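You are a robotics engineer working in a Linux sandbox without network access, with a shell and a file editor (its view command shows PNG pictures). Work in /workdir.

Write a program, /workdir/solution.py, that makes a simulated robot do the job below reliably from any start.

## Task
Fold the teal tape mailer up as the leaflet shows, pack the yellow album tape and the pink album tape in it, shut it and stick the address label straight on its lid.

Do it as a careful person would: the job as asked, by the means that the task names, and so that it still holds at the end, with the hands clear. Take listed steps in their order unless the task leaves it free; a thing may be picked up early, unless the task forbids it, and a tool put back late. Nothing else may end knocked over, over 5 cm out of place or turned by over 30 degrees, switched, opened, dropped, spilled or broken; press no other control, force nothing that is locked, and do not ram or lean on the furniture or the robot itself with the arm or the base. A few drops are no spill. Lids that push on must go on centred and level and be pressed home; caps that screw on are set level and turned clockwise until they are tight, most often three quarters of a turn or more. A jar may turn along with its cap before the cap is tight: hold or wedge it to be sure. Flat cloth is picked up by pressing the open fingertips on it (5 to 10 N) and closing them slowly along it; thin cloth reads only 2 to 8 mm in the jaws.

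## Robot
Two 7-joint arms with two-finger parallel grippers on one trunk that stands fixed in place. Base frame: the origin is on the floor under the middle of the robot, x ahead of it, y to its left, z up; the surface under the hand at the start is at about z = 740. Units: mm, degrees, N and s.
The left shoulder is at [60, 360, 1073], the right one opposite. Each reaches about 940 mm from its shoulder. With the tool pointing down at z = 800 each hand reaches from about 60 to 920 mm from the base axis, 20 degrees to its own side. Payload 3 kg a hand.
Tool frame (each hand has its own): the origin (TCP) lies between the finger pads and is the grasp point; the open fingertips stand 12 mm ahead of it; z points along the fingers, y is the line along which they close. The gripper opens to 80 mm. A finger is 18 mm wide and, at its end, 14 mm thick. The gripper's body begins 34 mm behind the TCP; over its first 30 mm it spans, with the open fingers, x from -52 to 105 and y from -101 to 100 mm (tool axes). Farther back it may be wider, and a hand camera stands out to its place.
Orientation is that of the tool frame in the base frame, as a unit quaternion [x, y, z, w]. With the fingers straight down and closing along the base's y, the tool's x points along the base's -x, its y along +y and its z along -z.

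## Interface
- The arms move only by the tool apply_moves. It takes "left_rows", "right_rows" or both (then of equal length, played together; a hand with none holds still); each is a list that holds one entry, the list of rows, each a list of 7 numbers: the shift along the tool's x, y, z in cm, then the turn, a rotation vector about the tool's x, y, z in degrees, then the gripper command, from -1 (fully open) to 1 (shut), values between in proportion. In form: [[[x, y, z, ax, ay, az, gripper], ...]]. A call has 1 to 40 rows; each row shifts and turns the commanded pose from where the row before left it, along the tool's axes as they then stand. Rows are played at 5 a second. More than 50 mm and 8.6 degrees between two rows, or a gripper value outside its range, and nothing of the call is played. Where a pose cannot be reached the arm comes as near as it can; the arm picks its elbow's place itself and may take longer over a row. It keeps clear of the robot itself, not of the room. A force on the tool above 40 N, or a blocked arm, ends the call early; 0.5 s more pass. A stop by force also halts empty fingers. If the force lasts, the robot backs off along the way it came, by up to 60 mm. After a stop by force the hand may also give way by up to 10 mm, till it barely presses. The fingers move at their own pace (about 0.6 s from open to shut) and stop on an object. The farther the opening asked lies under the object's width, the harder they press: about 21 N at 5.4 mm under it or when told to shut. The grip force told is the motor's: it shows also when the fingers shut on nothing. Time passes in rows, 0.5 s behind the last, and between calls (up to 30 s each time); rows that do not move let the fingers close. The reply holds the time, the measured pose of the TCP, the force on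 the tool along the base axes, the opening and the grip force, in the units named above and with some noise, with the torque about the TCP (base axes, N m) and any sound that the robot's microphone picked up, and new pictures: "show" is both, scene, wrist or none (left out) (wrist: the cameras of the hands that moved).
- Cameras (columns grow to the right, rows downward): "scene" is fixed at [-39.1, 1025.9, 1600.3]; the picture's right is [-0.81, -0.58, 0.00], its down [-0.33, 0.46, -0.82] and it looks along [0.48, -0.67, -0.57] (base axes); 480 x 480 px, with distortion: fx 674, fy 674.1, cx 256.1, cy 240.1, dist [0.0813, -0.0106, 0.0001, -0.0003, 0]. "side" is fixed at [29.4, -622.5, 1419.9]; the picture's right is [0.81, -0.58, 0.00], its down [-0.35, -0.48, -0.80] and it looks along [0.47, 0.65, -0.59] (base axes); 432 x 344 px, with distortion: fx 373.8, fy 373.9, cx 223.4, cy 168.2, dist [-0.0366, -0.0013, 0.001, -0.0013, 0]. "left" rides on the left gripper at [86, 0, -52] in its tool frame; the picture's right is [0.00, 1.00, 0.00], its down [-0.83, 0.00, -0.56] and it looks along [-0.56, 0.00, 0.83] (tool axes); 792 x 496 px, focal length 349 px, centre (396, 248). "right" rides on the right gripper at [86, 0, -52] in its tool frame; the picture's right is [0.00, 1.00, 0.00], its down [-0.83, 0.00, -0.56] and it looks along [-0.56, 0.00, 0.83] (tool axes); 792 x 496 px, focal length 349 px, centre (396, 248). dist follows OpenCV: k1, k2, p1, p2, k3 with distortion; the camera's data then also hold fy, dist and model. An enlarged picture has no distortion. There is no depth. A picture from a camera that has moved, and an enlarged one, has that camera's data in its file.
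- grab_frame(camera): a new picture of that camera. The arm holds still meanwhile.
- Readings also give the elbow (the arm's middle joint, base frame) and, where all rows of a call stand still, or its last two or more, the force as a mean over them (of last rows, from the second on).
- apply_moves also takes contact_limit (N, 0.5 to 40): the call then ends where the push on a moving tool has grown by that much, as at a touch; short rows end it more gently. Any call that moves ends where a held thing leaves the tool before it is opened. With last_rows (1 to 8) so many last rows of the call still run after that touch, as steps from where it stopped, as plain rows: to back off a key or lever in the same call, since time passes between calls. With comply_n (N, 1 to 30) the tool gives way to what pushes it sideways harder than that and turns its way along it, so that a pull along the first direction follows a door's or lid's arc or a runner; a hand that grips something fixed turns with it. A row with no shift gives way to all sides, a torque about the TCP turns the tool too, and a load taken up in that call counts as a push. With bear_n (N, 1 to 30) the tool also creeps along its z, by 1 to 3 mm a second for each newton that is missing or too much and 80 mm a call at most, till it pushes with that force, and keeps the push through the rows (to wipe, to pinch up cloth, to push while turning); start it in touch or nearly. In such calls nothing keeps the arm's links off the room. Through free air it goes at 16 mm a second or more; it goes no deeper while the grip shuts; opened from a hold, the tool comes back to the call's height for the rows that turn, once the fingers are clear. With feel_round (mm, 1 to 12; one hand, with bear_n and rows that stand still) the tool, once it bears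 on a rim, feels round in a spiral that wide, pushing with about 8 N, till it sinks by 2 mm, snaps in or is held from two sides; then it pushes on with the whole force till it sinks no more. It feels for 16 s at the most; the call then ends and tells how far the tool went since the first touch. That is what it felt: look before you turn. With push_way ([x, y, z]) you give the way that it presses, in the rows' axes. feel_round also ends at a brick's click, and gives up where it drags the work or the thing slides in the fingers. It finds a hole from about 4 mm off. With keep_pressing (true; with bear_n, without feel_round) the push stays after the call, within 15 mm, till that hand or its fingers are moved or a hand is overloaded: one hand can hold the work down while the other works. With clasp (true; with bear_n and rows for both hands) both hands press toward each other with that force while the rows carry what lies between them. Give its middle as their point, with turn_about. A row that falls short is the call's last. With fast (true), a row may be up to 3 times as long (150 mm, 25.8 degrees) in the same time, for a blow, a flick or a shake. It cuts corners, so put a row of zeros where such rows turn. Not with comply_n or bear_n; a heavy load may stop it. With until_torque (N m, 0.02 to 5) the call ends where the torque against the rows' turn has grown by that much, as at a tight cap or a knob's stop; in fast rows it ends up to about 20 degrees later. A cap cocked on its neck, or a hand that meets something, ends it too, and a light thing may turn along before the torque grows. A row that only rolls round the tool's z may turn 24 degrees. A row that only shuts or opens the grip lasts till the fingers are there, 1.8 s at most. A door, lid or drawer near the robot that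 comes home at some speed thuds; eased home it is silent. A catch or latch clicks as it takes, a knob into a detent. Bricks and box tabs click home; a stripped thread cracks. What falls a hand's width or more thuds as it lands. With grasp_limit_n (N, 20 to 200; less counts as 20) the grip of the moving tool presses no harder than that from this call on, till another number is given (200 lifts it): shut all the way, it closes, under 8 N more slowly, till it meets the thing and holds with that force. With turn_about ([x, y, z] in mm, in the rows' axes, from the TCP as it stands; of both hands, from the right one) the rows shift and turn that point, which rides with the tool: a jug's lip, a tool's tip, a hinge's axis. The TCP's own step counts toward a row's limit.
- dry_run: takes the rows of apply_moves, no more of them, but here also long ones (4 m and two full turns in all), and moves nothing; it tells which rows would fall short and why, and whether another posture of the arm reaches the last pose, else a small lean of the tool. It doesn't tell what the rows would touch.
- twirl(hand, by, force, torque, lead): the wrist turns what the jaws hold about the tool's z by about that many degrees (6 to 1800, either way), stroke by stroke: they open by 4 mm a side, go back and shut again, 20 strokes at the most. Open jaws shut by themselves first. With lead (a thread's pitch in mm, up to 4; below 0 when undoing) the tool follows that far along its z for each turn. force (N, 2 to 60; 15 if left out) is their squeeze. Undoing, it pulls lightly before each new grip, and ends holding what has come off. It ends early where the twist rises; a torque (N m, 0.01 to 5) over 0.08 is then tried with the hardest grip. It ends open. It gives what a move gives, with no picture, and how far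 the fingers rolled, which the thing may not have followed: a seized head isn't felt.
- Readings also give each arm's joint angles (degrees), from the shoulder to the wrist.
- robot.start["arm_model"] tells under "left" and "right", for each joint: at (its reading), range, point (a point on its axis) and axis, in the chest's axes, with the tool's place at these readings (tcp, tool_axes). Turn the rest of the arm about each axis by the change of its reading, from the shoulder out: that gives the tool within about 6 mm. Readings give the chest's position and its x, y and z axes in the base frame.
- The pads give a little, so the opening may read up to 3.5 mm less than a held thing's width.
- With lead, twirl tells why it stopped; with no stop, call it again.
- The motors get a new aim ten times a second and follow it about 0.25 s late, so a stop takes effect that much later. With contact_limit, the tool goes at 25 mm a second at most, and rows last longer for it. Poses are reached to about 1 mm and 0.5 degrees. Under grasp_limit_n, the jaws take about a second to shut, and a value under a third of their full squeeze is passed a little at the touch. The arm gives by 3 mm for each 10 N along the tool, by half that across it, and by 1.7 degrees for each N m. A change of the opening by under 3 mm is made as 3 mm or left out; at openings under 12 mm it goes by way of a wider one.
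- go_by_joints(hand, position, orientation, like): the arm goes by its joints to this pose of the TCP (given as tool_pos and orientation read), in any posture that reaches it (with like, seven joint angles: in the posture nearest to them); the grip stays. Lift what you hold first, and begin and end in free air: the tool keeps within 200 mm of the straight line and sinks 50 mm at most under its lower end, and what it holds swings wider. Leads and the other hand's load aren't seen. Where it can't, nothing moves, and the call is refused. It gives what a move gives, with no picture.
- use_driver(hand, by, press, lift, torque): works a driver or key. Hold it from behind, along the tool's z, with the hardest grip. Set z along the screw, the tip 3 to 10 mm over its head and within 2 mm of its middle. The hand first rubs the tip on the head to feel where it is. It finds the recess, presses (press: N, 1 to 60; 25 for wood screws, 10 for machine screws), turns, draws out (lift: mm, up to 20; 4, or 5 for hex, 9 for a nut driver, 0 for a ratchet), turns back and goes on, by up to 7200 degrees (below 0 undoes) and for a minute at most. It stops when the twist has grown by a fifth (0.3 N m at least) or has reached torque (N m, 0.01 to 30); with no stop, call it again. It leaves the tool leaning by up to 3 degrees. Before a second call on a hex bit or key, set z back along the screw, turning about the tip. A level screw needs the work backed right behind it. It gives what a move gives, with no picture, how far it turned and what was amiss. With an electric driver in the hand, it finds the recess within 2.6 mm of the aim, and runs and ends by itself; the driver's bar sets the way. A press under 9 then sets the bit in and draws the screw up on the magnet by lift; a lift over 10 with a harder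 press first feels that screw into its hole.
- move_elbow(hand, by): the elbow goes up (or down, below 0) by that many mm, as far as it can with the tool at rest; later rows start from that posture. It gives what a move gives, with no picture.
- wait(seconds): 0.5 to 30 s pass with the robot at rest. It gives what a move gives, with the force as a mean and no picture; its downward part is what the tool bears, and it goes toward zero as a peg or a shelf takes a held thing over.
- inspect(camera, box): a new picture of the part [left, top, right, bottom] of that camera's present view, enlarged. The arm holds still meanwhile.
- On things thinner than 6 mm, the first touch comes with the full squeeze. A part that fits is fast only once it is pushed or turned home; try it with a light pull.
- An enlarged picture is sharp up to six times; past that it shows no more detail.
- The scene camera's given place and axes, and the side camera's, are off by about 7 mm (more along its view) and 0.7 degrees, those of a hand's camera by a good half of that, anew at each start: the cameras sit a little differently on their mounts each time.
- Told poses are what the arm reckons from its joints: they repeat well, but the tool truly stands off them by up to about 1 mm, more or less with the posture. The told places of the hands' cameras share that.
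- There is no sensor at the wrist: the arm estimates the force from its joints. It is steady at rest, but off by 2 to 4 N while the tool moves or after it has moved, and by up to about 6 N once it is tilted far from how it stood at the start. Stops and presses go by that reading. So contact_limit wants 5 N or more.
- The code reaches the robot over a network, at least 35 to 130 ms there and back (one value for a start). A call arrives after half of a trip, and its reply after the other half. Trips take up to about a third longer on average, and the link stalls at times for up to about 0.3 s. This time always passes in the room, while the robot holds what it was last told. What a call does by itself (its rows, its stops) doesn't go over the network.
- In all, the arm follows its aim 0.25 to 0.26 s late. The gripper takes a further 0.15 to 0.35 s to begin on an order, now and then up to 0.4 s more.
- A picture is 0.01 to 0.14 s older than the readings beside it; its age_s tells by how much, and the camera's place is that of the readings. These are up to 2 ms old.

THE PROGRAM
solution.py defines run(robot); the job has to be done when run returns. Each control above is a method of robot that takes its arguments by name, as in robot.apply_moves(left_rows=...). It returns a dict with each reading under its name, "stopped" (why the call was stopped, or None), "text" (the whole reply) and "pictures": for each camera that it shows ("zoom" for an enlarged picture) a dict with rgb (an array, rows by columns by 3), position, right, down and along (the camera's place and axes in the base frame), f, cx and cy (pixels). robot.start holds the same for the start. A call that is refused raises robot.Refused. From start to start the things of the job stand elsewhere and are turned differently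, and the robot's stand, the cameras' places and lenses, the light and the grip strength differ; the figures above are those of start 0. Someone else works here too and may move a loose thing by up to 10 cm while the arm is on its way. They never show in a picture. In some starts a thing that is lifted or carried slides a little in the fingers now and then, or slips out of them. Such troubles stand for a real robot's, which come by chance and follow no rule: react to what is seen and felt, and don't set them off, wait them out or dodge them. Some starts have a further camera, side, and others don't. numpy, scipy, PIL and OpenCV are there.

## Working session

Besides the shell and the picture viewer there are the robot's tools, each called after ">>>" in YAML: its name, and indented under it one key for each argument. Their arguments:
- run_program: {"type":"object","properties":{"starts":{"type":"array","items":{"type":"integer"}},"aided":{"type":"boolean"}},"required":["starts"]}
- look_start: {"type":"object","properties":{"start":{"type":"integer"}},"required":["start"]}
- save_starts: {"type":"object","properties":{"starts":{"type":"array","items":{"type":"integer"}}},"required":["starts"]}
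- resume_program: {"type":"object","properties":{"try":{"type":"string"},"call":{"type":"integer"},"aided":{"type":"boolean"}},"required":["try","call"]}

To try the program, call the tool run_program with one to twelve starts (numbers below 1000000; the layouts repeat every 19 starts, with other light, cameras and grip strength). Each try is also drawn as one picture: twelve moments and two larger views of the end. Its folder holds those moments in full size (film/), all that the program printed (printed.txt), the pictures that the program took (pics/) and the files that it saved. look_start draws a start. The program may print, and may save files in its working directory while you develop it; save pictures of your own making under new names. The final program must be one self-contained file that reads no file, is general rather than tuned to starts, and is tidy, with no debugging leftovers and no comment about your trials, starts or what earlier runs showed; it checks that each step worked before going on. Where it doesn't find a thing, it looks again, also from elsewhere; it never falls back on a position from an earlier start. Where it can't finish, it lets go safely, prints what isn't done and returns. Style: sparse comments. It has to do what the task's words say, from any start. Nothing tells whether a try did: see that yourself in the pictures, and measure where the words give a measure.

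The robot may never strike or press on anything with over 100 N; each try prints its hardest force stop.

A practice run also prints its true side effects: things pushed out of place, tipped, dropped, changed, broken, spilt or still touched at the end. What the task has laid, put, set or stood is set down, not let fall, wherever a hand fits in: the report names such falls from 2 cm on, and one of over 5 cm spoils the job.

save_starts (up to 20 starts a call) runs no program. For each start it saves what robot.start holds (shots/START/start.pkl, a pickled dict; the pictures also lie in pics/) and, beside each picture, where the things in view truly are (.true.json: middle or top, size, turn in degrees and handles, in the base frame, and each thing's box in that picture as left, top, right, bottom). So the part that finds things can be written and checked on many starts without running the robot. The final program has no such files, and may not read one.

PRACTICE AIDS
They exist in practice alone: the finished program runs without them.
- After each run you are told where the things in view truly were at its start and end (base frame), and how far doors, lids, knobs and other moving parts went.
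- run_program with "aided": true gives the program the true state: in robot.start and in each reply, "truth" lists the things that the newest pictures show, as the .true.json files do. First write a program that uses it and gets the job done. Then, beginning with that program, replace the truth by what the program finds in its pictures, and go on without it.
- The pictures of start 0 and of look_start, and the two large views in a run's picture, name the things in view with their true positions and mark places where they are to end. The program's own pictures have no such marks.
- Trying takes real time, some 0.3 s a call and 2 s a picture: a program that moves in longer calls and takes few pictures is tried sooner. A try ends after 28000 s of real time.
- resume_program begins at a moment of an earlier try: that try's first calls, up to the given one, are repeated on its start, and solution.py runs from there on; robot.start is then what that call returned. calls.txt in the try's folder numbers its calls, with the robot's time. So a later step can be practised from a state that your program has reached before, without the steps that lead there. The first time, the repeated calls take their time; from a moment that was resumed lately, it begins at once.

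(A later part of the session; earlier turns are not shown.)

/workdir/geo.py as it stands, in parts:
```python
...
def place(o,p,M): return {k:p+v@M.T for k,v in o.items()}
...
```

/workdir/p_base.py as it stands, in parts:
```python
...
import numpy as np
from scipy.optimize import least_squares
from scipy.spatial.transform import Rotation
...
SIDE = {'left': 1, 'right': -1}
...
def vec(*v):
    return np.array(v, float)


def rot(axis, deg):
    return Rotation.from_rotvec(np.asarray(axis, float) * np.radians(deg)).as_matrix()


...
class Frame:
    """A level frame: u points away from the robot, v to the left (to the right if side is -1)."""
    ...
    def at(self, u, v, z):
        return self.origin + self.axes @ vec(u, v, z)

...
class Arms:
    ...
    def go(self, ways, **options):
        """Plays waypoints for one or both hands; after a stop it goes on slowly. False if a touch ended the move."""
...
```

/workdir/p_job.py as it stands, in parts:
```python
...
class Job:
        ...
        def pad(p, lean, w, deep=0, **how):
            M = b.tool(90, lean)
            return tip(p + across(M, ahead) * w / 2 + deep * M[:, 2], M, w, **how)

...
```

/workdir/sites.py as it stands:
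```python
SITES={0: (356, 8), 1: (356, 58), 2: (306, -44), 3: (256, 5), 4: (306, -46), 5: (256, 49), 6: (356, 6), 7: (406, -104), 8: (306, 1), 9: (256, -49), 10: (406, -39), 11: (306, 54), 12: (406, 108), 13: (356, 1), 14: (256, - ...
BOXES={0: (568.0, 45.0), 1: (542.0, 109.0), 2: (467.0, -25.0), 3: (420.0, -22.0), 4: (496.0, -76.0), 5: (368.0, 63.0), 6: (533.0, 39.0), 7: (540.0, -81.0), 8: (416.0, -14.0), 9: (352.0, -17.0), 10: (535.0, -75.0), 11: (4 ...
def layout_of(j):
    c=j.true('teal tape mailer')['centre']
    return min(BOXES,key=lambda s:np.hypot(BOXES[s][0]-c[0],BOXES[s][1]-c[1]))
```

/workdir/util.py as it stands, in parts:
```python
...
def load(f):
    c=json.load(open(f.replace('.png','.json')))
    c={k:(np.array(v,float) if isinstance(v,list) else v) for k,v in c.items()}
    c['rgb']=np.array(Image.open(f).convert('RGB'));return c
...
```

View /workdir/v/a.png

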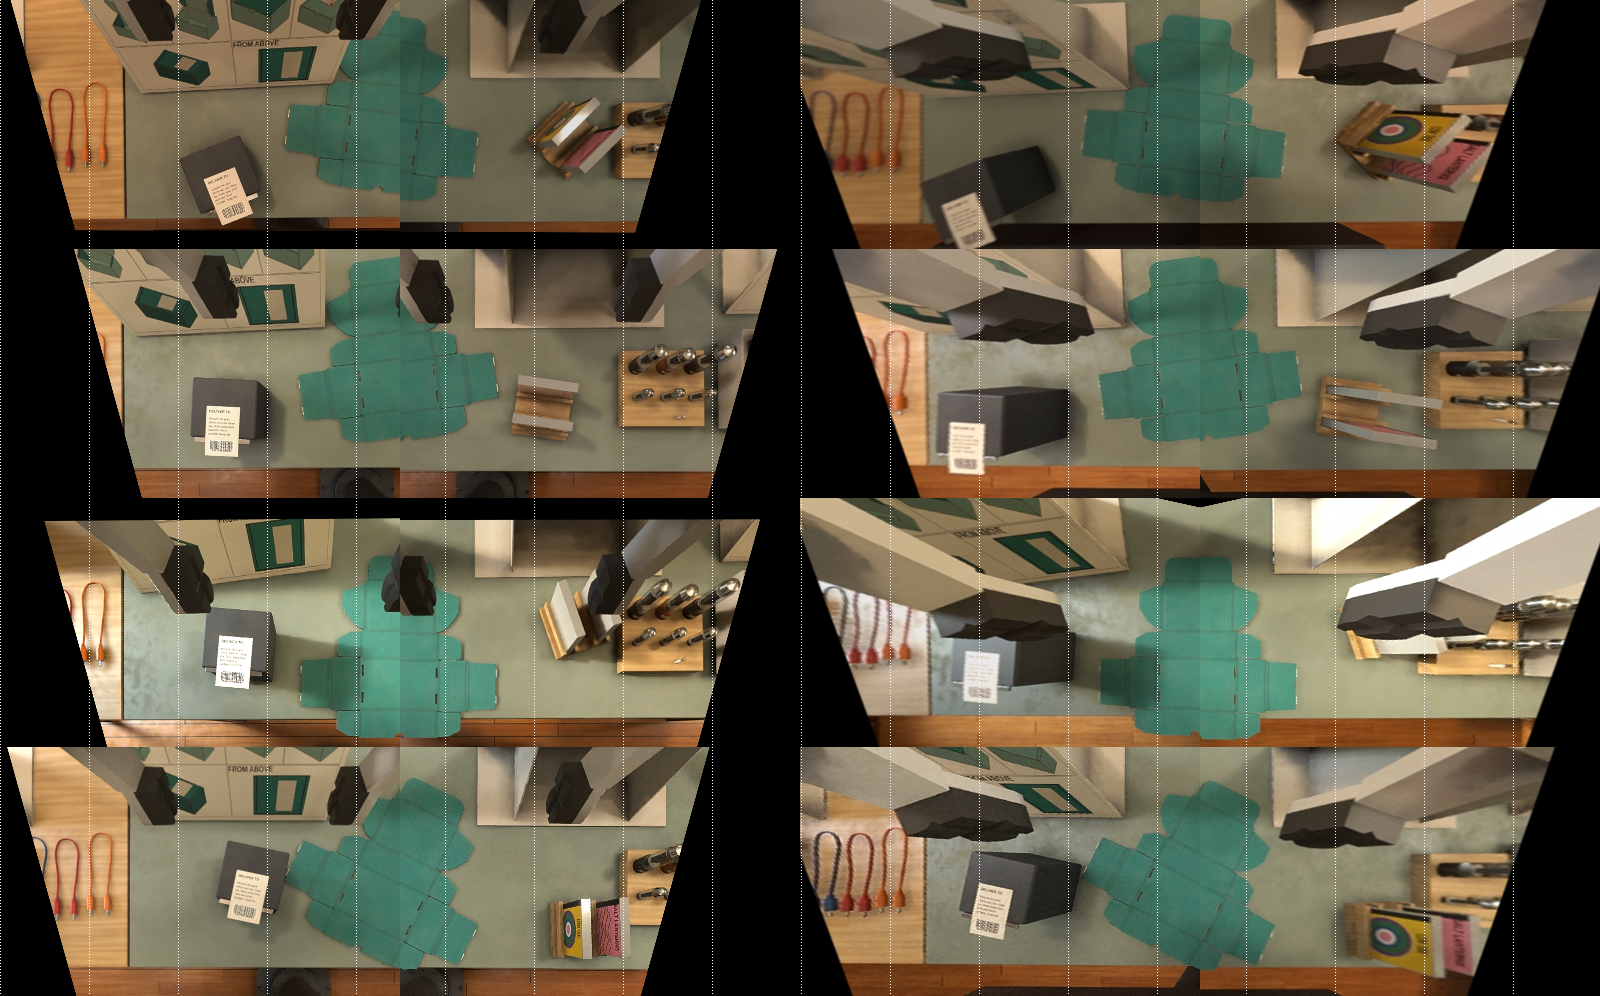

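```bash
cd /workdir; sed -i 's/^from scipy.optimize import least_squares/from scipy.optimize import least_squares\nfrom scipy.spatial import ConvexHull/' p_base.py
cat > p_eyes.py <<'E'


# ---- seeing

def teal(r, g, b):
    return np.clip((g - r) / (g + r + 20) / 0.4, -0.1, 1.5)


def wood(r, g, b):
    return np.clip((r - g) / (r + g + 20) / 0.15, -0.2, 1.3)


def not_wood(r, g, b):
    return -wood(r, g, b)


def pale(r, g, b):
    return np.sqrt((r + g + b) / 300)


def colour(r, g, b):
    return 4 * np.log(np.dstack([r, g, b]) + 25)


def block(us, vs, zs):
    return np.array([(u, v, z) for u in us for v in vs for z in zs], float)


class Shape:
    """Convex parts, or else anticlockwise chains of edges, inside which a feature of the picture is higher than outside."""

    def __init__(self, feature, *parts, convex=True):
        self.feature, self.parts, self.convex = feature, [np.array(part, float) for part in parts], convex

    def outline(self, eye, spacing):
        """Points on the outline as it is seen from eye, with their outward normals."""
        points, normals = [], []
        for part in self.parts:
            if self.convex:
                order = ConvexHull((part - eye)[:, :2] / (eye - part)[:, 2:]).vertices
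                part = part[[*order, order[0]]]
            for a, b in zip(part, part[1:]):
                n = max(1, round(np.linalg.norm(b - a) / spacing))
                normal = np.cross(b - a, eye - a)
                points += [a + (b - a) * (k + 0.5) / n for k in range(n)]
                normals += [normal / np.linalg.norm(normal)] * n
        return np.array(points), np.array(normals)


HALF = [(282.5, 0), (282.5, 60), (275, 73), (227, 73), (221, 78), (203, 129), (165, 129), (140, 115), (117, 80), (115.5, 113), (100, 137), (60, 137),
        (58, 138), (58, 150), (54, 156), (51, 215.5), (-51, 215.5), (-54, 156), (-58, 150), (-58, 138), (-60, 137), (-100, 137), (-115.5, 113), (-115.5, 87), (-117.5, 85.5), (-117.5, 10.5), (-107, 0)]
BLANK = Shape(teal, [(u, v, 2.8) for u, v in HALF], [(u, -v, 2.8) for u, v in HALF[::-1]], convex=False)
BOX = Shape(teal, block((-58, 58), (-89.4, 89.4), (0, 63)))
MAT = Shape(not_wood, [(240, 0, 0), (0, 0, 0), (0, -1100, 0)], convex=False)
HOLDER = Shape(wood, block((-60, 60), (-62.5, 62.5), (0, 8)))
TAPE_TOPS = [block((-54.5, 54.5), (v - 8.5, v + 8.5), [78]) for v in (-35, 35)]
LABEL = Shape(pale, block((-45, 45), (-30, 30), [0]))


class View:
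    """A picture from a hand's camera. mount is the shift and turn by which that camera sits off its told place."""

    def __init__(self, picture, mount, opening):
        self.rgb, self.mount, self.features = picture['rgb'].astype(np.float32), mount, {}
        self.position = np.array(picture['position'], float)
        self.axes = np.array([picture[k] for k in ('right', 'down', 'along')], float).T
        self.f, self.centre = picture['f'], vec(picture['cx'], picture['cy']) - 0.5
        row, column = np.indices(self.rgb.shape[:2])
        aside, low = abs(column - picture['cx']), row - 332
        self.fingers = (low > 0) & (aside > 1.65 * opening - 25) & (aside < 1.8 * opening + 73 + low * (0.7 + 0.006 * opening))

    def eye(self):
        return self.position + self.axes @ self.mount[:3]

    def pixels(self, points):
        local = (points - self.eye()) @ (self.axes @ rot(self.mount[3:], 1))
        return self.centre + self.f * local[..., :2] / np.maximum(local[..., 2:], 1e-3)

    def sample(self, feature, points, blur=0.7):
        """The feature at a table of points; nan where they are not in sight."""
        if (feature, blur) not in self.features:
            image = cv2.GaussianBlur(feature(*cv2.split(self.rgb)), (0, 0), blur)
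            image[self.fingers] = np.nan
            self.features[feature, blur] = image
        where = np.clip(self.pixels(points), -9, 9999).astype(np.float32)
        return cv2.remap(self.features[feature, blur], where, None, cv2.INTER_LINEAR, borderValue=(np.nan,) * 3)

    def step(self, shape, points, across, blur=0.7):
        """How much the feature falls across these points; for colour, how much it changes."""
        change = self.sample(shape.feature, points - across, blur) - self.sample(shape.feature, points + across, blur)
        return change if change.ndim == 2 else np.linalg.norm(change, axis=2)

    def match(self, shape, origin, axes, reach):
        """The outline points that have an edge within reach, its pixels and normals, and how many points are in sight."""
        points, normals = shape.outline((self.eye() - origin) @ axes, 5)
        placed, normals = origin + points @ axes.T, normals @ axes.T
        pixel = normals * np.linalg.norm(placed - self.eye(), axis=1)[:, None] / self.f
        offsets = np.arange(-reach, reach + 0.1, 0.25)
        steps = self.step(shape, placed[:, None] + offsets[:, None] * pixel[:, None], 1.5 * pixel[:, None])
        seen = np.isfinite(steps).all(1)
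        best = np.nan_to_num(steps * (1 - 0.3 * (offsets / reach) ** 2)).argmax(1)
        good = seen & (steps[range(len(best)), best] > 0.15) & (abs(offsets[best]) < reach)
        found = placed + offsets[best, None] * pixel
        outward = self.pixels(found + pixel) - self.pixels(found)
        return points[good], self.pixels(found)[good], outward[good] / np.linalg.norm(outward[good], axis=1)[:, None], seen.sum()


def scan(views, shape, near, reach, pitch, turns):
    """The frame near this one in which the shape's outline shows best, and how well it shows."""
    steps = [np.arange(-r, r + 0.1, pitch) for r in np.broadcast_to(reach, 2)]
    origins, best = near.origin + block(*steps, [0]), (-np.inf, near)
    for turn in turns:
        axes, total, count = rot(Z, near.yaw + turn), 0, 0
        for view in views:
            points, normals = shape.outline((view.eye() - near.origin) @ axes, max(1.5 * pitch, 6))
            fall = view.step(shape, origins[:, None] + points @ axes.T, pitch * normals @ axes.T, max(pitch / 3, 0.7))
            total, count = total + np.nansum(np.minimum(fall, 1), axis=1), count + np.isfinite(fall).sum(1) + 0.25 * len(points)
        score = total / count
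        if score.max() > best[0]:
            best = score.max(), Frame(origins[score.argmax()], near.yaw + turn)
    return best[1], best[0]


def fit(views, shape, origin, axes, give=(30, 30, 0.3, 0.1, 0.1, 10), mounts=(), reaches=(14, 7, 4, 3)):
    """The shift and turn in its own axes that lay the shape on the edges seen, and the share of its outline that fits.
    give is how far each of them may be expected to go. The mounts named are found along with them."""
    sigma = np.r_[give, [4, 4, 4, 0.4, 0.4, 0.4] * len(mounts)]

    def misses(x):
        for mount, value in zip(mounts, x[6:].reshape(-1, 6)):
            mount[:] = value
        p, M = origin + axes @ x[:3], axes @ rot(x[3:6], 1)
        return np.concatenate([np.sum((view.pixels(p + points @ M.T) - pixels) * normals, axis=1)
                               for view, (points, pixels, normals, _) in zip(views, matches)])

    x = np.concatenate([np.zeros(6), *mounts])
    for reach in reaches:
        matches = [view.match(shape, origin + axes @ x[:3], axes @ rot(x[3:6], 1), reach) for view in views]
        soft = reach / 3
        x = least_squares(lambda x: np.r_[soft * np.arctan(misses(x) / soft), x / sigma], x, x_scale=sigma, max_nfev=15).x
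    return x[:6], np.sum(abs(misses(x)) < 1.5) / max(sum(m[3] for m in matches), 20)


def settle(views, shape, frame, **how):
    x, share = fit(views, shape, frame.origin, frame.axes, **how)
    return Frame(frame.at(x[0], x[1], 0), frame.yaw + x[5]), share
E
cat > vt.py <<'E'
import json,glob,pickle,time,sys,os
from PIL import Image
exec(open('p_base.py').read()+open('p_eyes.py').read())
from sites import SITES
def pic(f):
    c=json.load(open(f[:-4]+'.json')); c['rgb']=np.array(Image.open(f).convert('RGB')); return c
class D:
    def __init__(s,d):
        s.d=d; s.start=int(d.split('start')[1]); s.mounts={h:np.zeros(6) for h in SIDE}
        s.files=[f for f in sorted(glob.glob(d+'/*.png')) if not os.path.basename(f).startswith('000')]
        s.snaps=pickle.load(open(d+'/snaps.pkl','rb')) if os.path.exists(d+'/snaps.pkl') else None
        if not s.snaps: s.snaps=None
        s.known=s.snaps[3]['known'] if s.snaps else pickle.load(open(d+'/known.pkl','rb'))
        if os.path.exists(d+'/mounts.pkl'): s.mounts=pickle.load(open(d+'/mounts.pkl','rb'))
    def view(s,i,w=80):
        f=s.files[i]; return View(pic(f),s.mounts['left' if 'left' in f else 'right'],w)
    def true(s,name,i=None,add=90):
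        t=(s.known if i is None else s.snaps[i]['known'])[name]; return Frame((*t['centre'][:2],740),t['yaw']+add)
def diff(f,g,mod=360):
    d=g.local(f.origin); return f"({d[0]:5.1f},{d[1]:5.1f},{(f.yaw-g.yaw+mod/2)%mod-mod/2:5.1f})"
def draw(view,shape,origin,axes,col=(255,0,0),im=None,k=1):
    if im is None: im=cv2.resize(view.rgb.astype(np.uint8),None,fx=k,fy=k,interpolation=cv2.INTER_CUBIC)
    P,_=shape.outline((view.eye()-origin)@axes,4)
    for u,v in (view.pixels(origin+P@axes.T)+.5)*k-.5:
        if abs(u)<1e4 and abs(v)<1e4: cv2.circle(im,(int(round(u)),int(round(v))),1,col,-1)
    return im
def sheet(ims,cols,out='v/a.png',w=None):
    if w: ims=[cv2.resize(i,(w,i.shape[0]*w//i.shape[1]),interpolation=cv2.INTER_AREA) for i in ims]
    ims=ims+[0*ims[0]]*(-len(ims)%cols)
    Image.fromarray(np.concatenate([np.concatenate(ims[i:i+cols],1) for i in range(0,len(ims),cols)])).save(out)
E
cat > t_blank.py <<'E'
from vt import *
for d in sorted(glob.glob('data/*')):
    o=D(d); t0=time.time()
    for m in o.mounts.values(): m[:]=0
    V=[o.view(i) for i in range(4)]
    f,sc=scan(V,BLANK,Frame((500,0,740),0),(240,300),12,range(-48,49,6)); t1=time.time()
    g,sh=settle(V,BLANK,f,reaches=(20,10)); g,sh=settle(V,BLANK,g,mounts=list(o.mounts.values()),reaches=(10,6,4,3)); t2=time.time()
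    T=o.true('teal tape mailer'); 
    m,ms=scan(V[:2],MAT,Frame((320,620,740),0),(200,240),4,[0]); e,l=SITES[o.start%19]
    print(d[5:].ljust(12),diff(f,T),f'{sc:.2f}',diff(g,T),f'{sh:.2f}',*[np.round(m_,1).tolist() for m_ in o.mounts.values()],f'mat {m.origin[0]-e:.0f} {m.origin[1]-l:.0f} {ms:.2f} t{t1-t0:.1f} {t2-t1:.1f}')
    pickle.dump(o.mounts,open(d+'/mounts.pkl','wb')); pickle.dump((g.origin,g.yaw),open(d+'/blank.pkl','wb'))
E
python3 t_blank.py
```

```text
079_start13  (  4.0,  2.1,  1.0) 0.43 (  0.3, -2.4, -0.2) 0.93 [1.5, -0.7, 7.3, -0.2, -0.1, 0.5] [1.2, -3.4, -5.4, -0.4, 0.4, 0.4] mat 4 615 0.42 t1.9 0.3
079_start14  ( -3.2, -2.7,  2.0) 0.40 ( -1.3,  0.0, -0.2) 0.93 [-1.4, -0.3, -6.7, -0.2, 0.3, 0.0] [1.2, -0.7, -1.5, -0.0, 0.4, -0.3] mat 4 616 0.59 t1.5 0.3
079_start15  (  6.3, -2.2,  1.0) 0.37 (  0.9,  0.1, -0.3) 0.90 [3.2, -3.3, 0.0, 0.2, -0.1, 0.8] [-1.7, 0.4, 2.6, -0.0, -0.4, 0.3] mat 6 620 0.57 t1.6 0.3
079_start16  (  5.1,  0.3, -2.0) 0.41 ( -0.9, -0.4, -0.2) 0.94 [0.3, -3.4, -1.5, 0.2, -0.4, 0.1] [0.6, 0.1, 0.8, -0.3, 0.6, 0.0] mat 4 615 0.58 t1.5 0.3
079_start17  (  4.0, -0.6, -2.0) 0.40 (  0.3,  0.8, -0.1) 0.92 [-2.0, 1.6, 3.3, 0.3, 0.2, -0.1] [-7.2, -1.3, 2.2, 0.0, 0.2, -0.1] mat 2 617 0.64 t1.4 0.3
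079_start3   ( -4.0, -2.1,  1.0) 0.42 (  1.2,  0.4,  0.4) 0.93 [-0.5, -1.0, -4.1, -0.1, 0.2, -0.9] [-2.6, -2.5, -8.9, -0.8, 0.5, -0.2] mat 4 615 0.59 t1.4 0.3
079_start4   (  3.3, -8.3,  1.0) 0.40 ( -0.6, -1.6, -0.5) 0.93 [2.4, -0.1, 3.7, 0.0, -0.3, 0.1] [2.2, -1.6, -6.4, -0.1, -0.1, 0.2] mat 6 614 0.66 t1.3 0.2
079_start5   (  0.1, -3.0,  1.0) 0.45 ( -0.2, -0.6, -0.6) 0.89 [-0.2, 0.8, -2.2, -0.3, -0.6, 0.2] [-2.2, 1.9, -5.7, 0.1, 0.1, 0.4] mat 4 619 0.40 t1.4 0.3
079_start8   (  0.6,  1.9,  2.0) 0.41 ( -0.0,  0.0, -0.6) 0.94 [-1.9, -2.6, -5.0, -0.0, 0.1, 0.0] [1.8, 1.2, 6.5, 0.1, 0.3, 0.2] mat 6 619 0.52 t1.6 0.3
079_start9   (  5.3, -6.1, -1.0) 0.43 (  0.5, -2.2, -0.5) 0.92 [5.3, -2.9, 4.1, -0.4, -0.6, -0.2] [-1.9, -1.0, -1.8, -0.2, 0.2, 0.2] mat 4 617 0.40 t1.5 0.3
080_start14  ( -3.2, -2.7,  2.0) 0.41 ( -1.2, -0.0, -0.3) 0.92 [-1.0, -0.2, -6.7, -0.1, 0.2, 0.0] [1.2, -0.7, -1.6, -0.0, 0.4, -0.3] mat 4 616 0.61 t1.5 0.3
080_start16  (  5.1,  0.3, -2.0) 0.40 ( -0.6, -1.2, -0.4) 0.94 [0.3, -3.0, -1.4, 0.2, -0.4, 0.3] [0.3, -0.2, 0.4, -0.3, 0.5, 0.2] mat 4 615 0.61 t1.6 0.3
080_start3   ( -4.0, -2.1,  1.0) 0.42 (  1.2,  0.4,  0.4) 0.94 [-0.5, -1.4, -3.9, -0.1, 0.2, -1.0] [-2.9, -2.3, -9.0, -0.8, 0.5, -0.2] mat 4 615 0.61 t1.5 0.4
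080_start7   ( -4.1, -2.9, -1.0) 0.36 ( -0.3, -1.5,  0.1) 0.94 [-0.7, 2.2, 12.6, -0.1, -0.3, 0.1] [1.2, -1.8, -2.8, 0.1, -0.0, 0.6] mat 2 624 0.64 t1.4 0.3
081_start33  ( -3.2, -2.7,  2.0) 0.42 (  0.9, -0.4, -0.2) 0.93 [1.2, 3.4, -3.8, 0.2, -0.1, -0.3] [-1.9, -0.8, -3.9, -0.2, -0.0, 0.3] mat 4 612 0.62 t1.3 0.4
081_start35  (  5.1,  0.3, -2.0) 0.40 (  0.4, -0.5, -0.2) 0.95 [0.0, 0.6, -5.1, 0.3, 0.3, 0.3] [-1.8, -1.0, 2.3, 0.1, 0.1, 0.2] mat 4 619 0.60 t1.7 0.4
081_start41  (  8.0, -1.9,  1.0) 0.41 (  2.5, -0.1,  0.6) 0.93 [1.9, -2.4, -9.6, -0.5, -0.0, -0.7] [1.6, -5.6, 1.7, -0.3, 0.6, -0.4] mat 4 615 0.54 t1.5 0.3
081_start62  (  0.1, -3.0,  1.0) 0.43 (  0.6, -0.6, -0.1) 0.92 [-0.8, -5.9, -1.1, 0.0, 0.2, -0.8] [0.7, 3.6, 0.0, 0.3, 0.1, -0.4] mat 4 619 0.47 t1.8 0.4
```

```bash
cd /workdir; cat > t_avg.py <<'E'
from vt import *
k=2.; us=np.arange(290,-125,-1/k); vs=np.arange(225,-225,-1/k)
U,Vv=np.meshgrid(us,vs,indexing='ij'); acc=[]; rgb=[]
for d in sorted(glob.glob('data/*')):
    o=D(d); g=Frame(*pickle.load(open(d+'/blank.pkl','rb')))
    P=g.origin+np.stack([U,Vv,0*U+2.8],-1)@g.axes.T
    for i in (0,1,2,3):
        v=o.view(i); a=v.sample(teal,P,0.3); dist=np.linalg.norm(P-v.eye(),axis=2); a[dist>480]=np.nan
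        acc.append(a.astype(np.float16))
A=np.nanmedian(np.array(acc),axis=0).astype(np.float32); np.save('v/avg.npy',A)
im=cv2.cvtColor((np.nan_to_num(A)*170).clip(0,255).astype(np.uint8),cv2.COLOR_GRAY2RGB)
im=cv2.resize(im,None,fx=1.5,fy=1.5)
for part in BLANK.parts:
    cv2.polylines(im,[np.int32(np.c_[(225-part[:,1])*3+.25,(290-part[:,0])*3+.25]*16)],False,(255,0,0),1,cv2.LINE_AA,4)
Image.fromarray(im).save('v/a.png')
E
python3 t_avg.py 2>/dev/null
```

```text
(no output)
```

View /workdir/v/a.png

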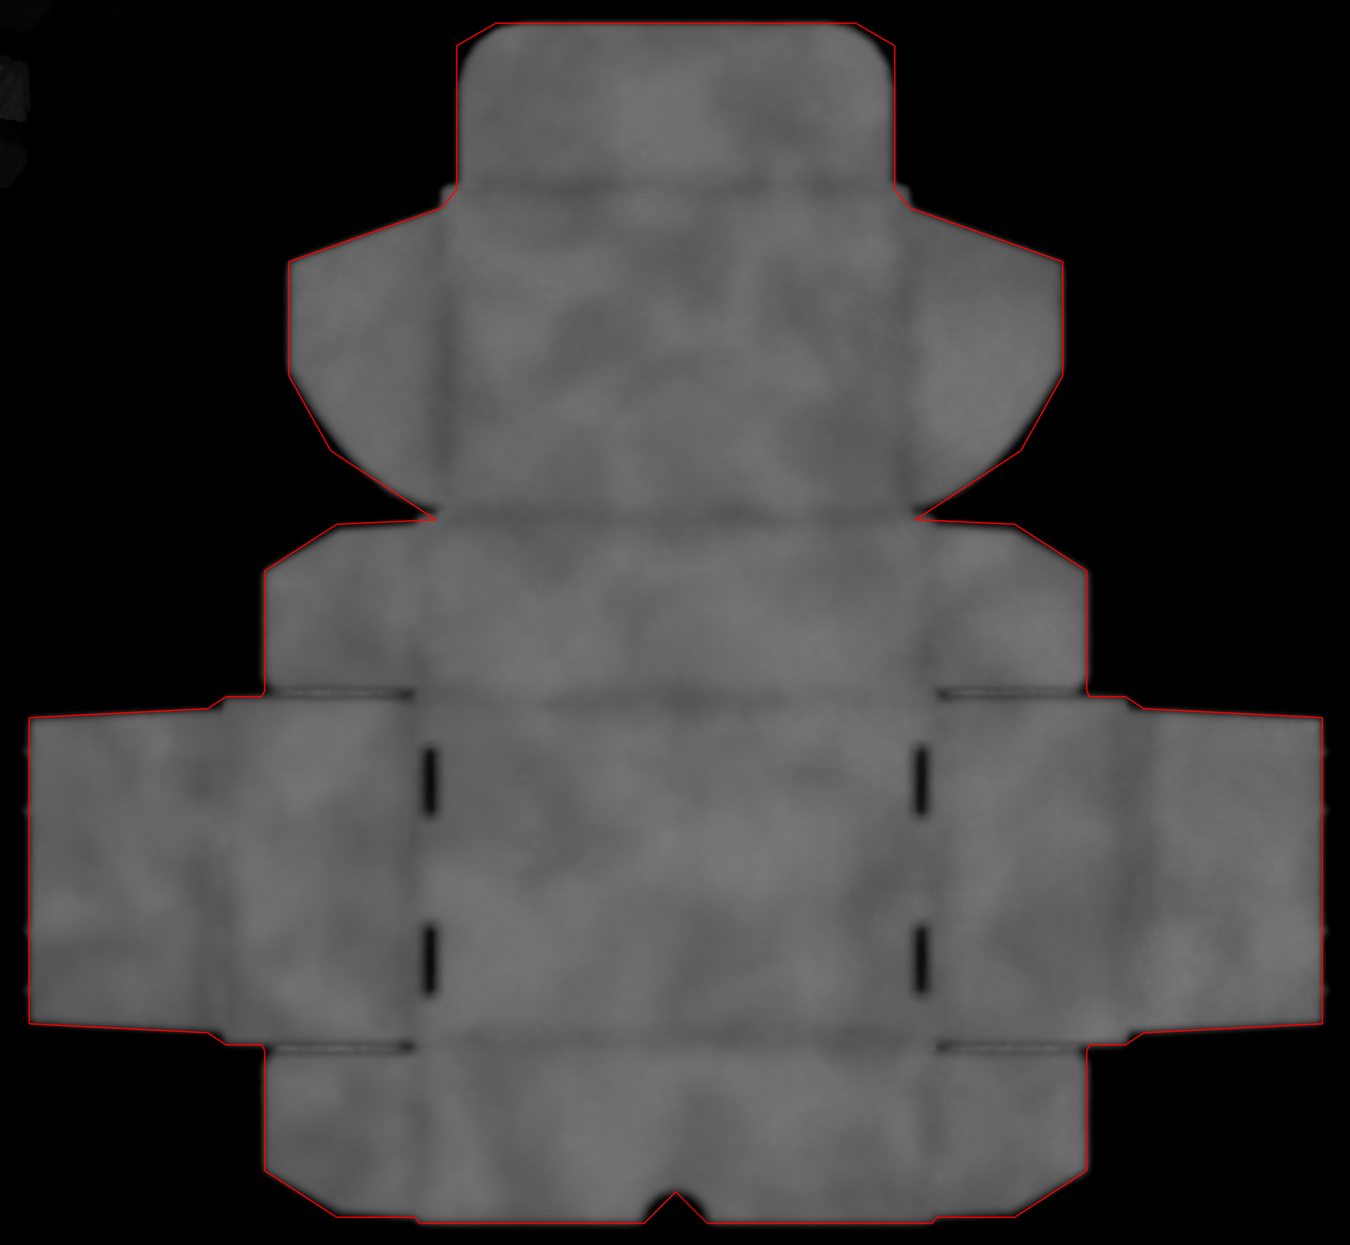

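```bash
cd /workdir; python3 - <<'E'
import numpy as np,cv2
A=np.nan_to_num(np.load('v/avg.npy')); A=(A[:,1:]+A[:,:0:-1])/2   # centre column = v 0
k=4; B=cv2.resize(A,None,fx=k,fy=k,interpolation=cv2.INTER_CUBIC)
lvl=(np.median(A[A>.3])+np.median(A[A<.1]))/2; print(lvl)
c=max(cv2.findContours((B>lvl).astype(np.uint8),cv2.RETR_EXTERNAL,cv2.CHAIN_APPROX_NONE)[0],key=len)
p=cv2.approxPolyDP(c,0.3*2*k,True)[:,0].astype(float)
u=290-((p[:,1]+.5)/k-.5)/2; v=224.5-((p[:,0]+.5)/k-.5)/2
print([(round(a,1),round(b,1)) for a,b in zip(u.tolist(),v.tolist()) if b>-12])
E
```

```text
0.27220917
[(280.9, 58.8), (278.8, 62.3), (275.3, 66.6), (268.1, 70.8), (259.7, 72.6), (230.8, 72.4), (228.8, 73.7), (227.9, 76.4), (227.1, 77.4), (223.2, 78.1), (221.1, 78.9), (219.6, 81.7), (204.4, 124.7), (202.8, 127.9), (201.1, 128.9), (170.6, 129.3), (165.6, 128.3), (152.2, 119.9), (143.2, 113.3), (132.6, 103.3), (126.1, 94.4), (122.1, 85.6), (120.9, 81.3), (119.8, 80.3), (118.3, 84.4), (115.9, 87.2), (115.4, 88.7), (114.3, 107.2), (113.3, 113.3), (103.3, 131.4), (99.8, 136.7), (98.2, 137.4), (65.7, 137.6), (63.2, 136.8), (60.3, 134.6), (59.3, 134.4), (58.6, 135.2), (57.9, 138.7), (57.4, 149.2), (56.3, 150.4), (54.8, 151.1), (53.6, 153.1), (50.9, 212.7), (49.9, 214.9), (48.3, 215.4), (42.2, 215.6), (39.9, 216.3), (36.4, 215.4), (24.1, 215.4), (20.4, 216.3), (16.3, 215.4), (-16.6, 215.6), (-19.4, 216.3), (-23.6, 215.6), (-36.9, 215.4), (-40.3, 216.1), (-42.3, 215.4), (-49.6, 214.9), (-50.4, 213.9), (-50.9, 211.9), (-53.4, 163.8), (-53.6, 154.4), (-54.1, 152.1), (-56.9, 150.1), (-57.8, 148.4), (-58.1, 140.9), (-58.9, 135.2), (-60.3, 134.7), (-63.2, 136.6), (-65.6, 137.4), (-97.4, 137.4), (-99.2, 137.1), (-100.8, 135.8), (-111.3, 117.2), (-113.9, 111.3), (-115.4, 88.3), (-117.3, 84.3), (-117.6, 81.7),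 (-117.6, 13.6), (-116.3, 11.1), (-112.9, 9.6), (-109.3, 6.4), (-107.9, 4.3), (-107.1, 0.8), (-107.4, -2.7), (-108.6, -5.4), (-111.3, -8.4), (-116.9, -11.7), (282.8, 48.7)]
```

```bash
cd /workdir; python3 - <<'E'
s=open('p_eyes.py').read()
a=s.index('HALF = '); b=s.index('BLANK =')
s=s[:a]+'''HALF = [(282.7, 0), (282.7, 52), (276, 66), (262, 72.6), (227, 72.6), (221, 78.5), (202.5, 129), (167, 129), (144, 114), (127, 96), (119, 80),
        (115.5, 87), (114, 112), (99.5, 137.5), (58, 137.5), (57.7, 150), (53.8, 151), (50.7, 215.5), (-50.7, 215.5), (-53.8, 151), (-57.7, 150),
        (-58, 137.5), (-99.5, 137.5), (-114, 112), (-115.5, 87), (-117.6, 85), (-117.6, 11), (-110, 7.3), (-107, 0)]
'''+s[b:]
open('p_eyes.py','w').write(s)
E
cat > t_cal.py <<'E'
from vt import *
def pixels(self,points):
    local=(points-self.eye()-self.extra)@(self.axes@rot(self.mount[3:6],1))
    return self.centre+self.f*(1+self.mount[6]/100)*local[...,:2]/np.maximum(local[...,2:],1e-3)
View.pixels=pixels; View.extra=np.zeros(3)
def cal(V,mounts,f,sf,sb,sx,w=1):
    sigma=np.r_[30,30,.2,.03,.03,10,[4,4,5,.4,.4,.4,sf]*2,sb,[sx]*3*len(V)]
    x=np.zeros(len(sigma)); origin,axes=f.origin,f.axes
    def misses(x):
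        mounts[0][:]=x[6:13]; mounts[1][:]=x[13:20]
        for v,e in zip(V,x[21:].reshape(-1,3)): v.extra=e
        p,M=origin+axes@x[:3],axes@rot(x[3:6],1)
        return np.concatenate([np.sum((v.pixels(p+P@M.T)-q)*n,axis=1)+x[20] for v,(P,q,n,_) in zip(V,matches)])
    for reach in(14,7,4,3):
        matches=[v.match(BLANK,origin+axes@x[:3],axes@rot(x[3:6],1),reach) for v in V]; soft=reach/3
        x=least_squares(lambda x:np.r_[w*soft*np.arctan(misses(x)/soft),x/sigma],x,x_scale=sigma,max_nfev=15).x
    return Frame(f.at(x[0],x[1],0),f.yaw+x[5]),x,np.median(abs(misses(x)))
R={}
for d in sorted(glob.glob('data/*')):
    o=D(d); o.mounts={h:np.zeros(7) for h in SIDE}; V=[o.view(i) for i in range(4)]; T=o.true('teal tape mailer'); f=Frame(*pickle.load(open(d+'/blank.pkl','rb')))
    for key in [(1e-3,1e-3,1e-3),(1e-3,1,1e-3),(1,1,1e-3),(1e-3,1,.5),(1,1,.5)]:
        for m in o.mounts.values(): m[:]=0
        for v in V: v.extra=np.zeros(3)
        g,x,r=cal(V,list(o.mounts.values()),f,*key,w=1.5)
        R.setdefault(key,[]).append([*T.local(g.origin)[:2],g.yaw-T.yaw,r,x[12],x[19],x[20],x[8],x[15],np.std(x[21:])])
for k,v in R.items(): v=np.array(v); print(k,'mean',v.mean(0).round(2),'\n    sd',v.std(0).round(2))
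E
python3 t_cal.py
```

```text
(0.001, 0.001, 0.001) mean [ 0.06 -0.52 -0.16  0.25 -0.   -0.   -0.   -0.68 -1.27  0.  ] 
    sd [0.98 0.87 0.34 0.05 0.   0.   0.   5.4  4.23 0.  ]
(0.001, 1, 0.001) mean [-0.04 -0.52 -0.16  0.21 -0.   -0.   -0.06 -0.44 -1.04  0.  ] 
    sd [0.96 0.87 0.34 0.05 0.   0.   0.12 5.33 4.33 0.  ]
(1, 1, 0.001) mean [-0.03 -0.52 -0.17  0.2  -0.02 -0.13 -0.06 -0.38 -0.55  0.  ] 
    sd [0.95 0.86 0.34 0.06 0.68 0.73 0.11 5.89 4.04 0.  ]
(0.001, 1, 0.5) mean [ 0.02 -0.51 -0.19  0.19 -0.   -0.   -0.04 -0.47 -1.11  0.26] 
    sd [0.92 0.71 0.28 0.06 0.   0.   0.05 5.17 4.3  0.11]
(1, 1, 0.5) mean [ 0.   -0.5  -0.18  0.17 -0.15 -0.19 -0.04  0.08 -0.34  0.26] 
    sd [0.9  0.72 0.27 0.08 0.35 0.34 0.05 4.82 4.17 0.12]
```

```bash
cd /workdir; sed -i 's/\[4, 4, 4, 0.4, 0.4, 0.4\]/[3, 3, 5, 0.4, 0.4, 0.4]/' p_eyes.py; python3 t_blank.py > /dev/null; cat > t_box.py <<'E'
from vt import *
ims=[]; rng=np.random.default_rng(0)
for d in sorted(glob.glob('data/08*')):
    o=D(d); S=o.snaps
    if o.start==14: continue
    out=[]
    i=[k for k,s in enumerate(S) if s['line']=='take_front_wall']
    V=[o.view(i[0]),o.view(i[1],0)]; T=o.true('teal tape mailer',i[0]); f=Frame(*pickle.load(open(d+'/blank.pkl','rb')))
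    for vs in (V,V[:1],V[1:]):
        g,sh=settle(vs,BLANK,f); out.append(f'{diff(g,T)}{sh:.2f}')
    print(d[5:],'close',*out); out=[]
    P=[k for k,s in enumerate(S) if s['line'] in('packing','labelling') and s['cam']=='left']
    for k in P:
        if abs(S[k+1]['pose'][0][2]-1076)>3: continue
        V=[o.view(k),o.view(k+1)]; T=o.true('teal tape mailer',k); t0=time.time()
        f,sc=scan(V,BOX,Frame(T.origin+[*rng.uniform(-90,90,2),0],0),110,8,range(-24,25,6))
        g,sh=settle(V,BOX,f); one=[settle([v],BOX,g)[0] for v in V]
        print('   ',S[k]['line'][:5],diff(f,T),f'{sc:.2f}',diff(g,T),f'{sh:.2f}',*[diff(q,T) for q in one],f'{time.time()-t0:.1f}')
        if o.start in(7,62):
            for v in V:
                c=v.pixels(g.at(0,0,30)).astype(int); im=np.pad(draw(v,BOX,g.origin,g.axes,k=2),((300,300),(300,300),(0,0))); ims.append(im[2*c[1]+130:2*c[1]+470,2*c[0]+100:2*c[0]+500*1][:340,:400]) if 1 else 0
sheet([cv2.resize(i,(400,340)) for i in ims],4)
E
python3 t_box.py
```

```text
080_start16 close ( -0.3, -0.1, -0.4)0.94 ( -0.5, -0.2, -0.4)0.97 (  0.2, -1.5, -0.5)0.96
    packi (  2.7,  0.5, -1.0) 0.38 (  9.3, -0.9, -0.7) 0.55 (  9.0, -1.8, -0.5) ( 10.3,  0.4, -0.7) 0.2
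    packi ( -0.6,  3.0, -1.0) 0.37 (  9.9, -0.6, -0.6) 0.53 (  9.6, -1.6, -0.5) ( 10.9,  0.7, -0.5) 0.2
080_start3 close (  1.6, -1.0,  0.8)0.77 (  0.0, -0.3,  0.4)0.97 (  2.2,  1.4,  0.4)0.98
    packi ( 10.5,  3.9, -2.0) 0.35 ( 10.5,  0.7,  0.6) 0.45 ( 10.1,  0.3,  1.0) ( 14.4,  1.5,  0.6) 0.2
    packi (  5.3,  3.2, -1.0) 0.33 ( 12.5,  0.7,  0.4) 0.45 ( 12.0,  0.2,  0.8) ( 15.3,  1.7,  0.9) 0.2
080_start7 close ( -0.6, -0.5, -0.1)0.85 ( -1.3, -0.9,  0.0)0.97 (  0.0, -1.4,  0.1)0.95
    packi (  1.9,  0.3,  0.0) 0.43 (  0.8, -1.1, -0.3) 0.84 (  0.8, -1.8, -0.1) (  1.1, -0.0, -0.3) 0.3
    packi (  2.9,  0.5,  0.0) 0.40 (  0.5, -1.2, -0.3) 0.84 (  0.6, -2.2, -0.1) (  0.9,  0.3, -0.5) 0.2
    label (  2.3, -2.0,  0.0) 0.48 (  1.2, -1.6,  0.1) 0.84 (  1.4, -2.5,  0.2) (  1.5, -0.0, -0.1) 0.2
    label ( -4.7, -0.3, -1.0) 0.45 (  0.3, -1.1, -0.2) 0.84 ( 16.5, -2.1, -0.2) (  0.6,  0.4, -0.2) 0.2
081_start33 close (  1.3,  1.2, -0.3)0.84 (  1.4,  0.1, -0.3)0.96 (  1.4, -1.3, -0.2)0.98
    packi (  3.4,  1.5,  0.0) 0.39 ( 10.3,  0.3,  0.1) 0.54 ( 10.0, -0.4, -0.0) ( 11.2,  1.3,  0.4) 0.2
    packi ( -2.0,  4.1, -1.0) 0.35 ( 10.0, -0.2, -0.4) 0.53 ( 10.1, -0.6, -0.5) ( 10.1,  0.4, -0.2) 0.2
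    label (  5.1, -1.6,  0.0) 0.55 ( -0.6,  0.2,  0.2) 0.91 ( -0.6, -0.1,  0.2) (  0.0,  0.9,  0.5) 0.2
    label (  0.7, -3.5,  0.0) 0.49 ( -0.6,  0.3,  0.3) 0.89 ( -0.4, -0.1,  0.2) ( -0.3,  1.2,  0.5) 0.2
081_start35 close (  0.5,  0.1, -0.0)0.85 ( -0.3,  0.3, -0.3)0.96 (  1.0, -0.7, -0.2)0.95
    packi (  6.8, -2.9,  0.0) 0.38 (  9.7,  0.3,  0.3) 0.55 (  9.3, -0.1,  0.4) ( 10.0,  0.8,  0.2) 0.2
    packi (  3.5,  0.6,  0.0) 0.32 ( 11.2,  0.6,  0.4) 0.52 ( 11.2, -0.1,  0.4) (  0.5,  0.9,  0.4) 0.2
    label (  3.4, -2.9,  0.0) 0.52 ( -0.2, -0.1,  0.4) 0.87 ( -0.7, -0.6,  0.3) (  0.5,  0.2,  0.5) 0.2
    label (  3.9, -2.0,  0.0) 0.52 ( -0.3,  0.0,  0.4) 0.80 (  2.2,  0.0,  2.6) ( -0.0,  0.0,  0.6) 0.2
081_start41 close (  0.9, -1.9,  0.6)0.80 (  0.5, -1.4,  0.6)0.96 (  2.0,  2.5,  0.3)0.93
    packi (  0.3,  1.9,  0.0) 0.41 ( 12.1,  0.5,  0.5) 0.53 ( 12.3, -1.0,  0.6) ( 12.3,  2.6,  0.5) 0.2
    packi (  6.6, -0.2,  0.0) 0.34 ( 13.2,  0.8,  0.2) 0.52 ( 13.4, -0.7,  0.2) ( 13.4,  2.8,  0.1) 0.2
    label (  7.5,  0.1,  0.0) 0.49 (  0.4,  1.7,  0.7) 0.74 (  0.8, -1.3,  0.7) (  0.7,  2.5,  0.7) 0.2
081_start62 close (  2.6, -1.5,  0.3)0.70 (  0.5, -0.1, -0.2)0.95 (  3.4,  1.7, -0.4)0.96
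    packi (  8.1,  0.4,  0.0) 0.38 ( 10.9,  0.5,  0.7) 0.53 ( 10.9, -0.3,  0.8) ( 11.1,  1.3,  0.7) 0.2
    packi (  6.9,  1.9,  0.0) 0.36 ( 11.5,  0.9,  0.4) 0.52 ( 11.7,  0.2,  0.3) ( 11.5,  1.5,  0.4) 0.2
    label (  3.0, -3.2,  0.0) 0.52 (  0.4, -0.2,  0.5) 0.85 (  0.8, -1.1,  0.3) (  0.3,  0.2,  0.4) 0.2
    label (  6.5,  0.2,  0.0) 0.48 ( -0.5, -0.5,  0.7) 0.85 ( -0.2, -1.2,  0.6) ( -0.5, -0.1,  0.7) 0.2
```

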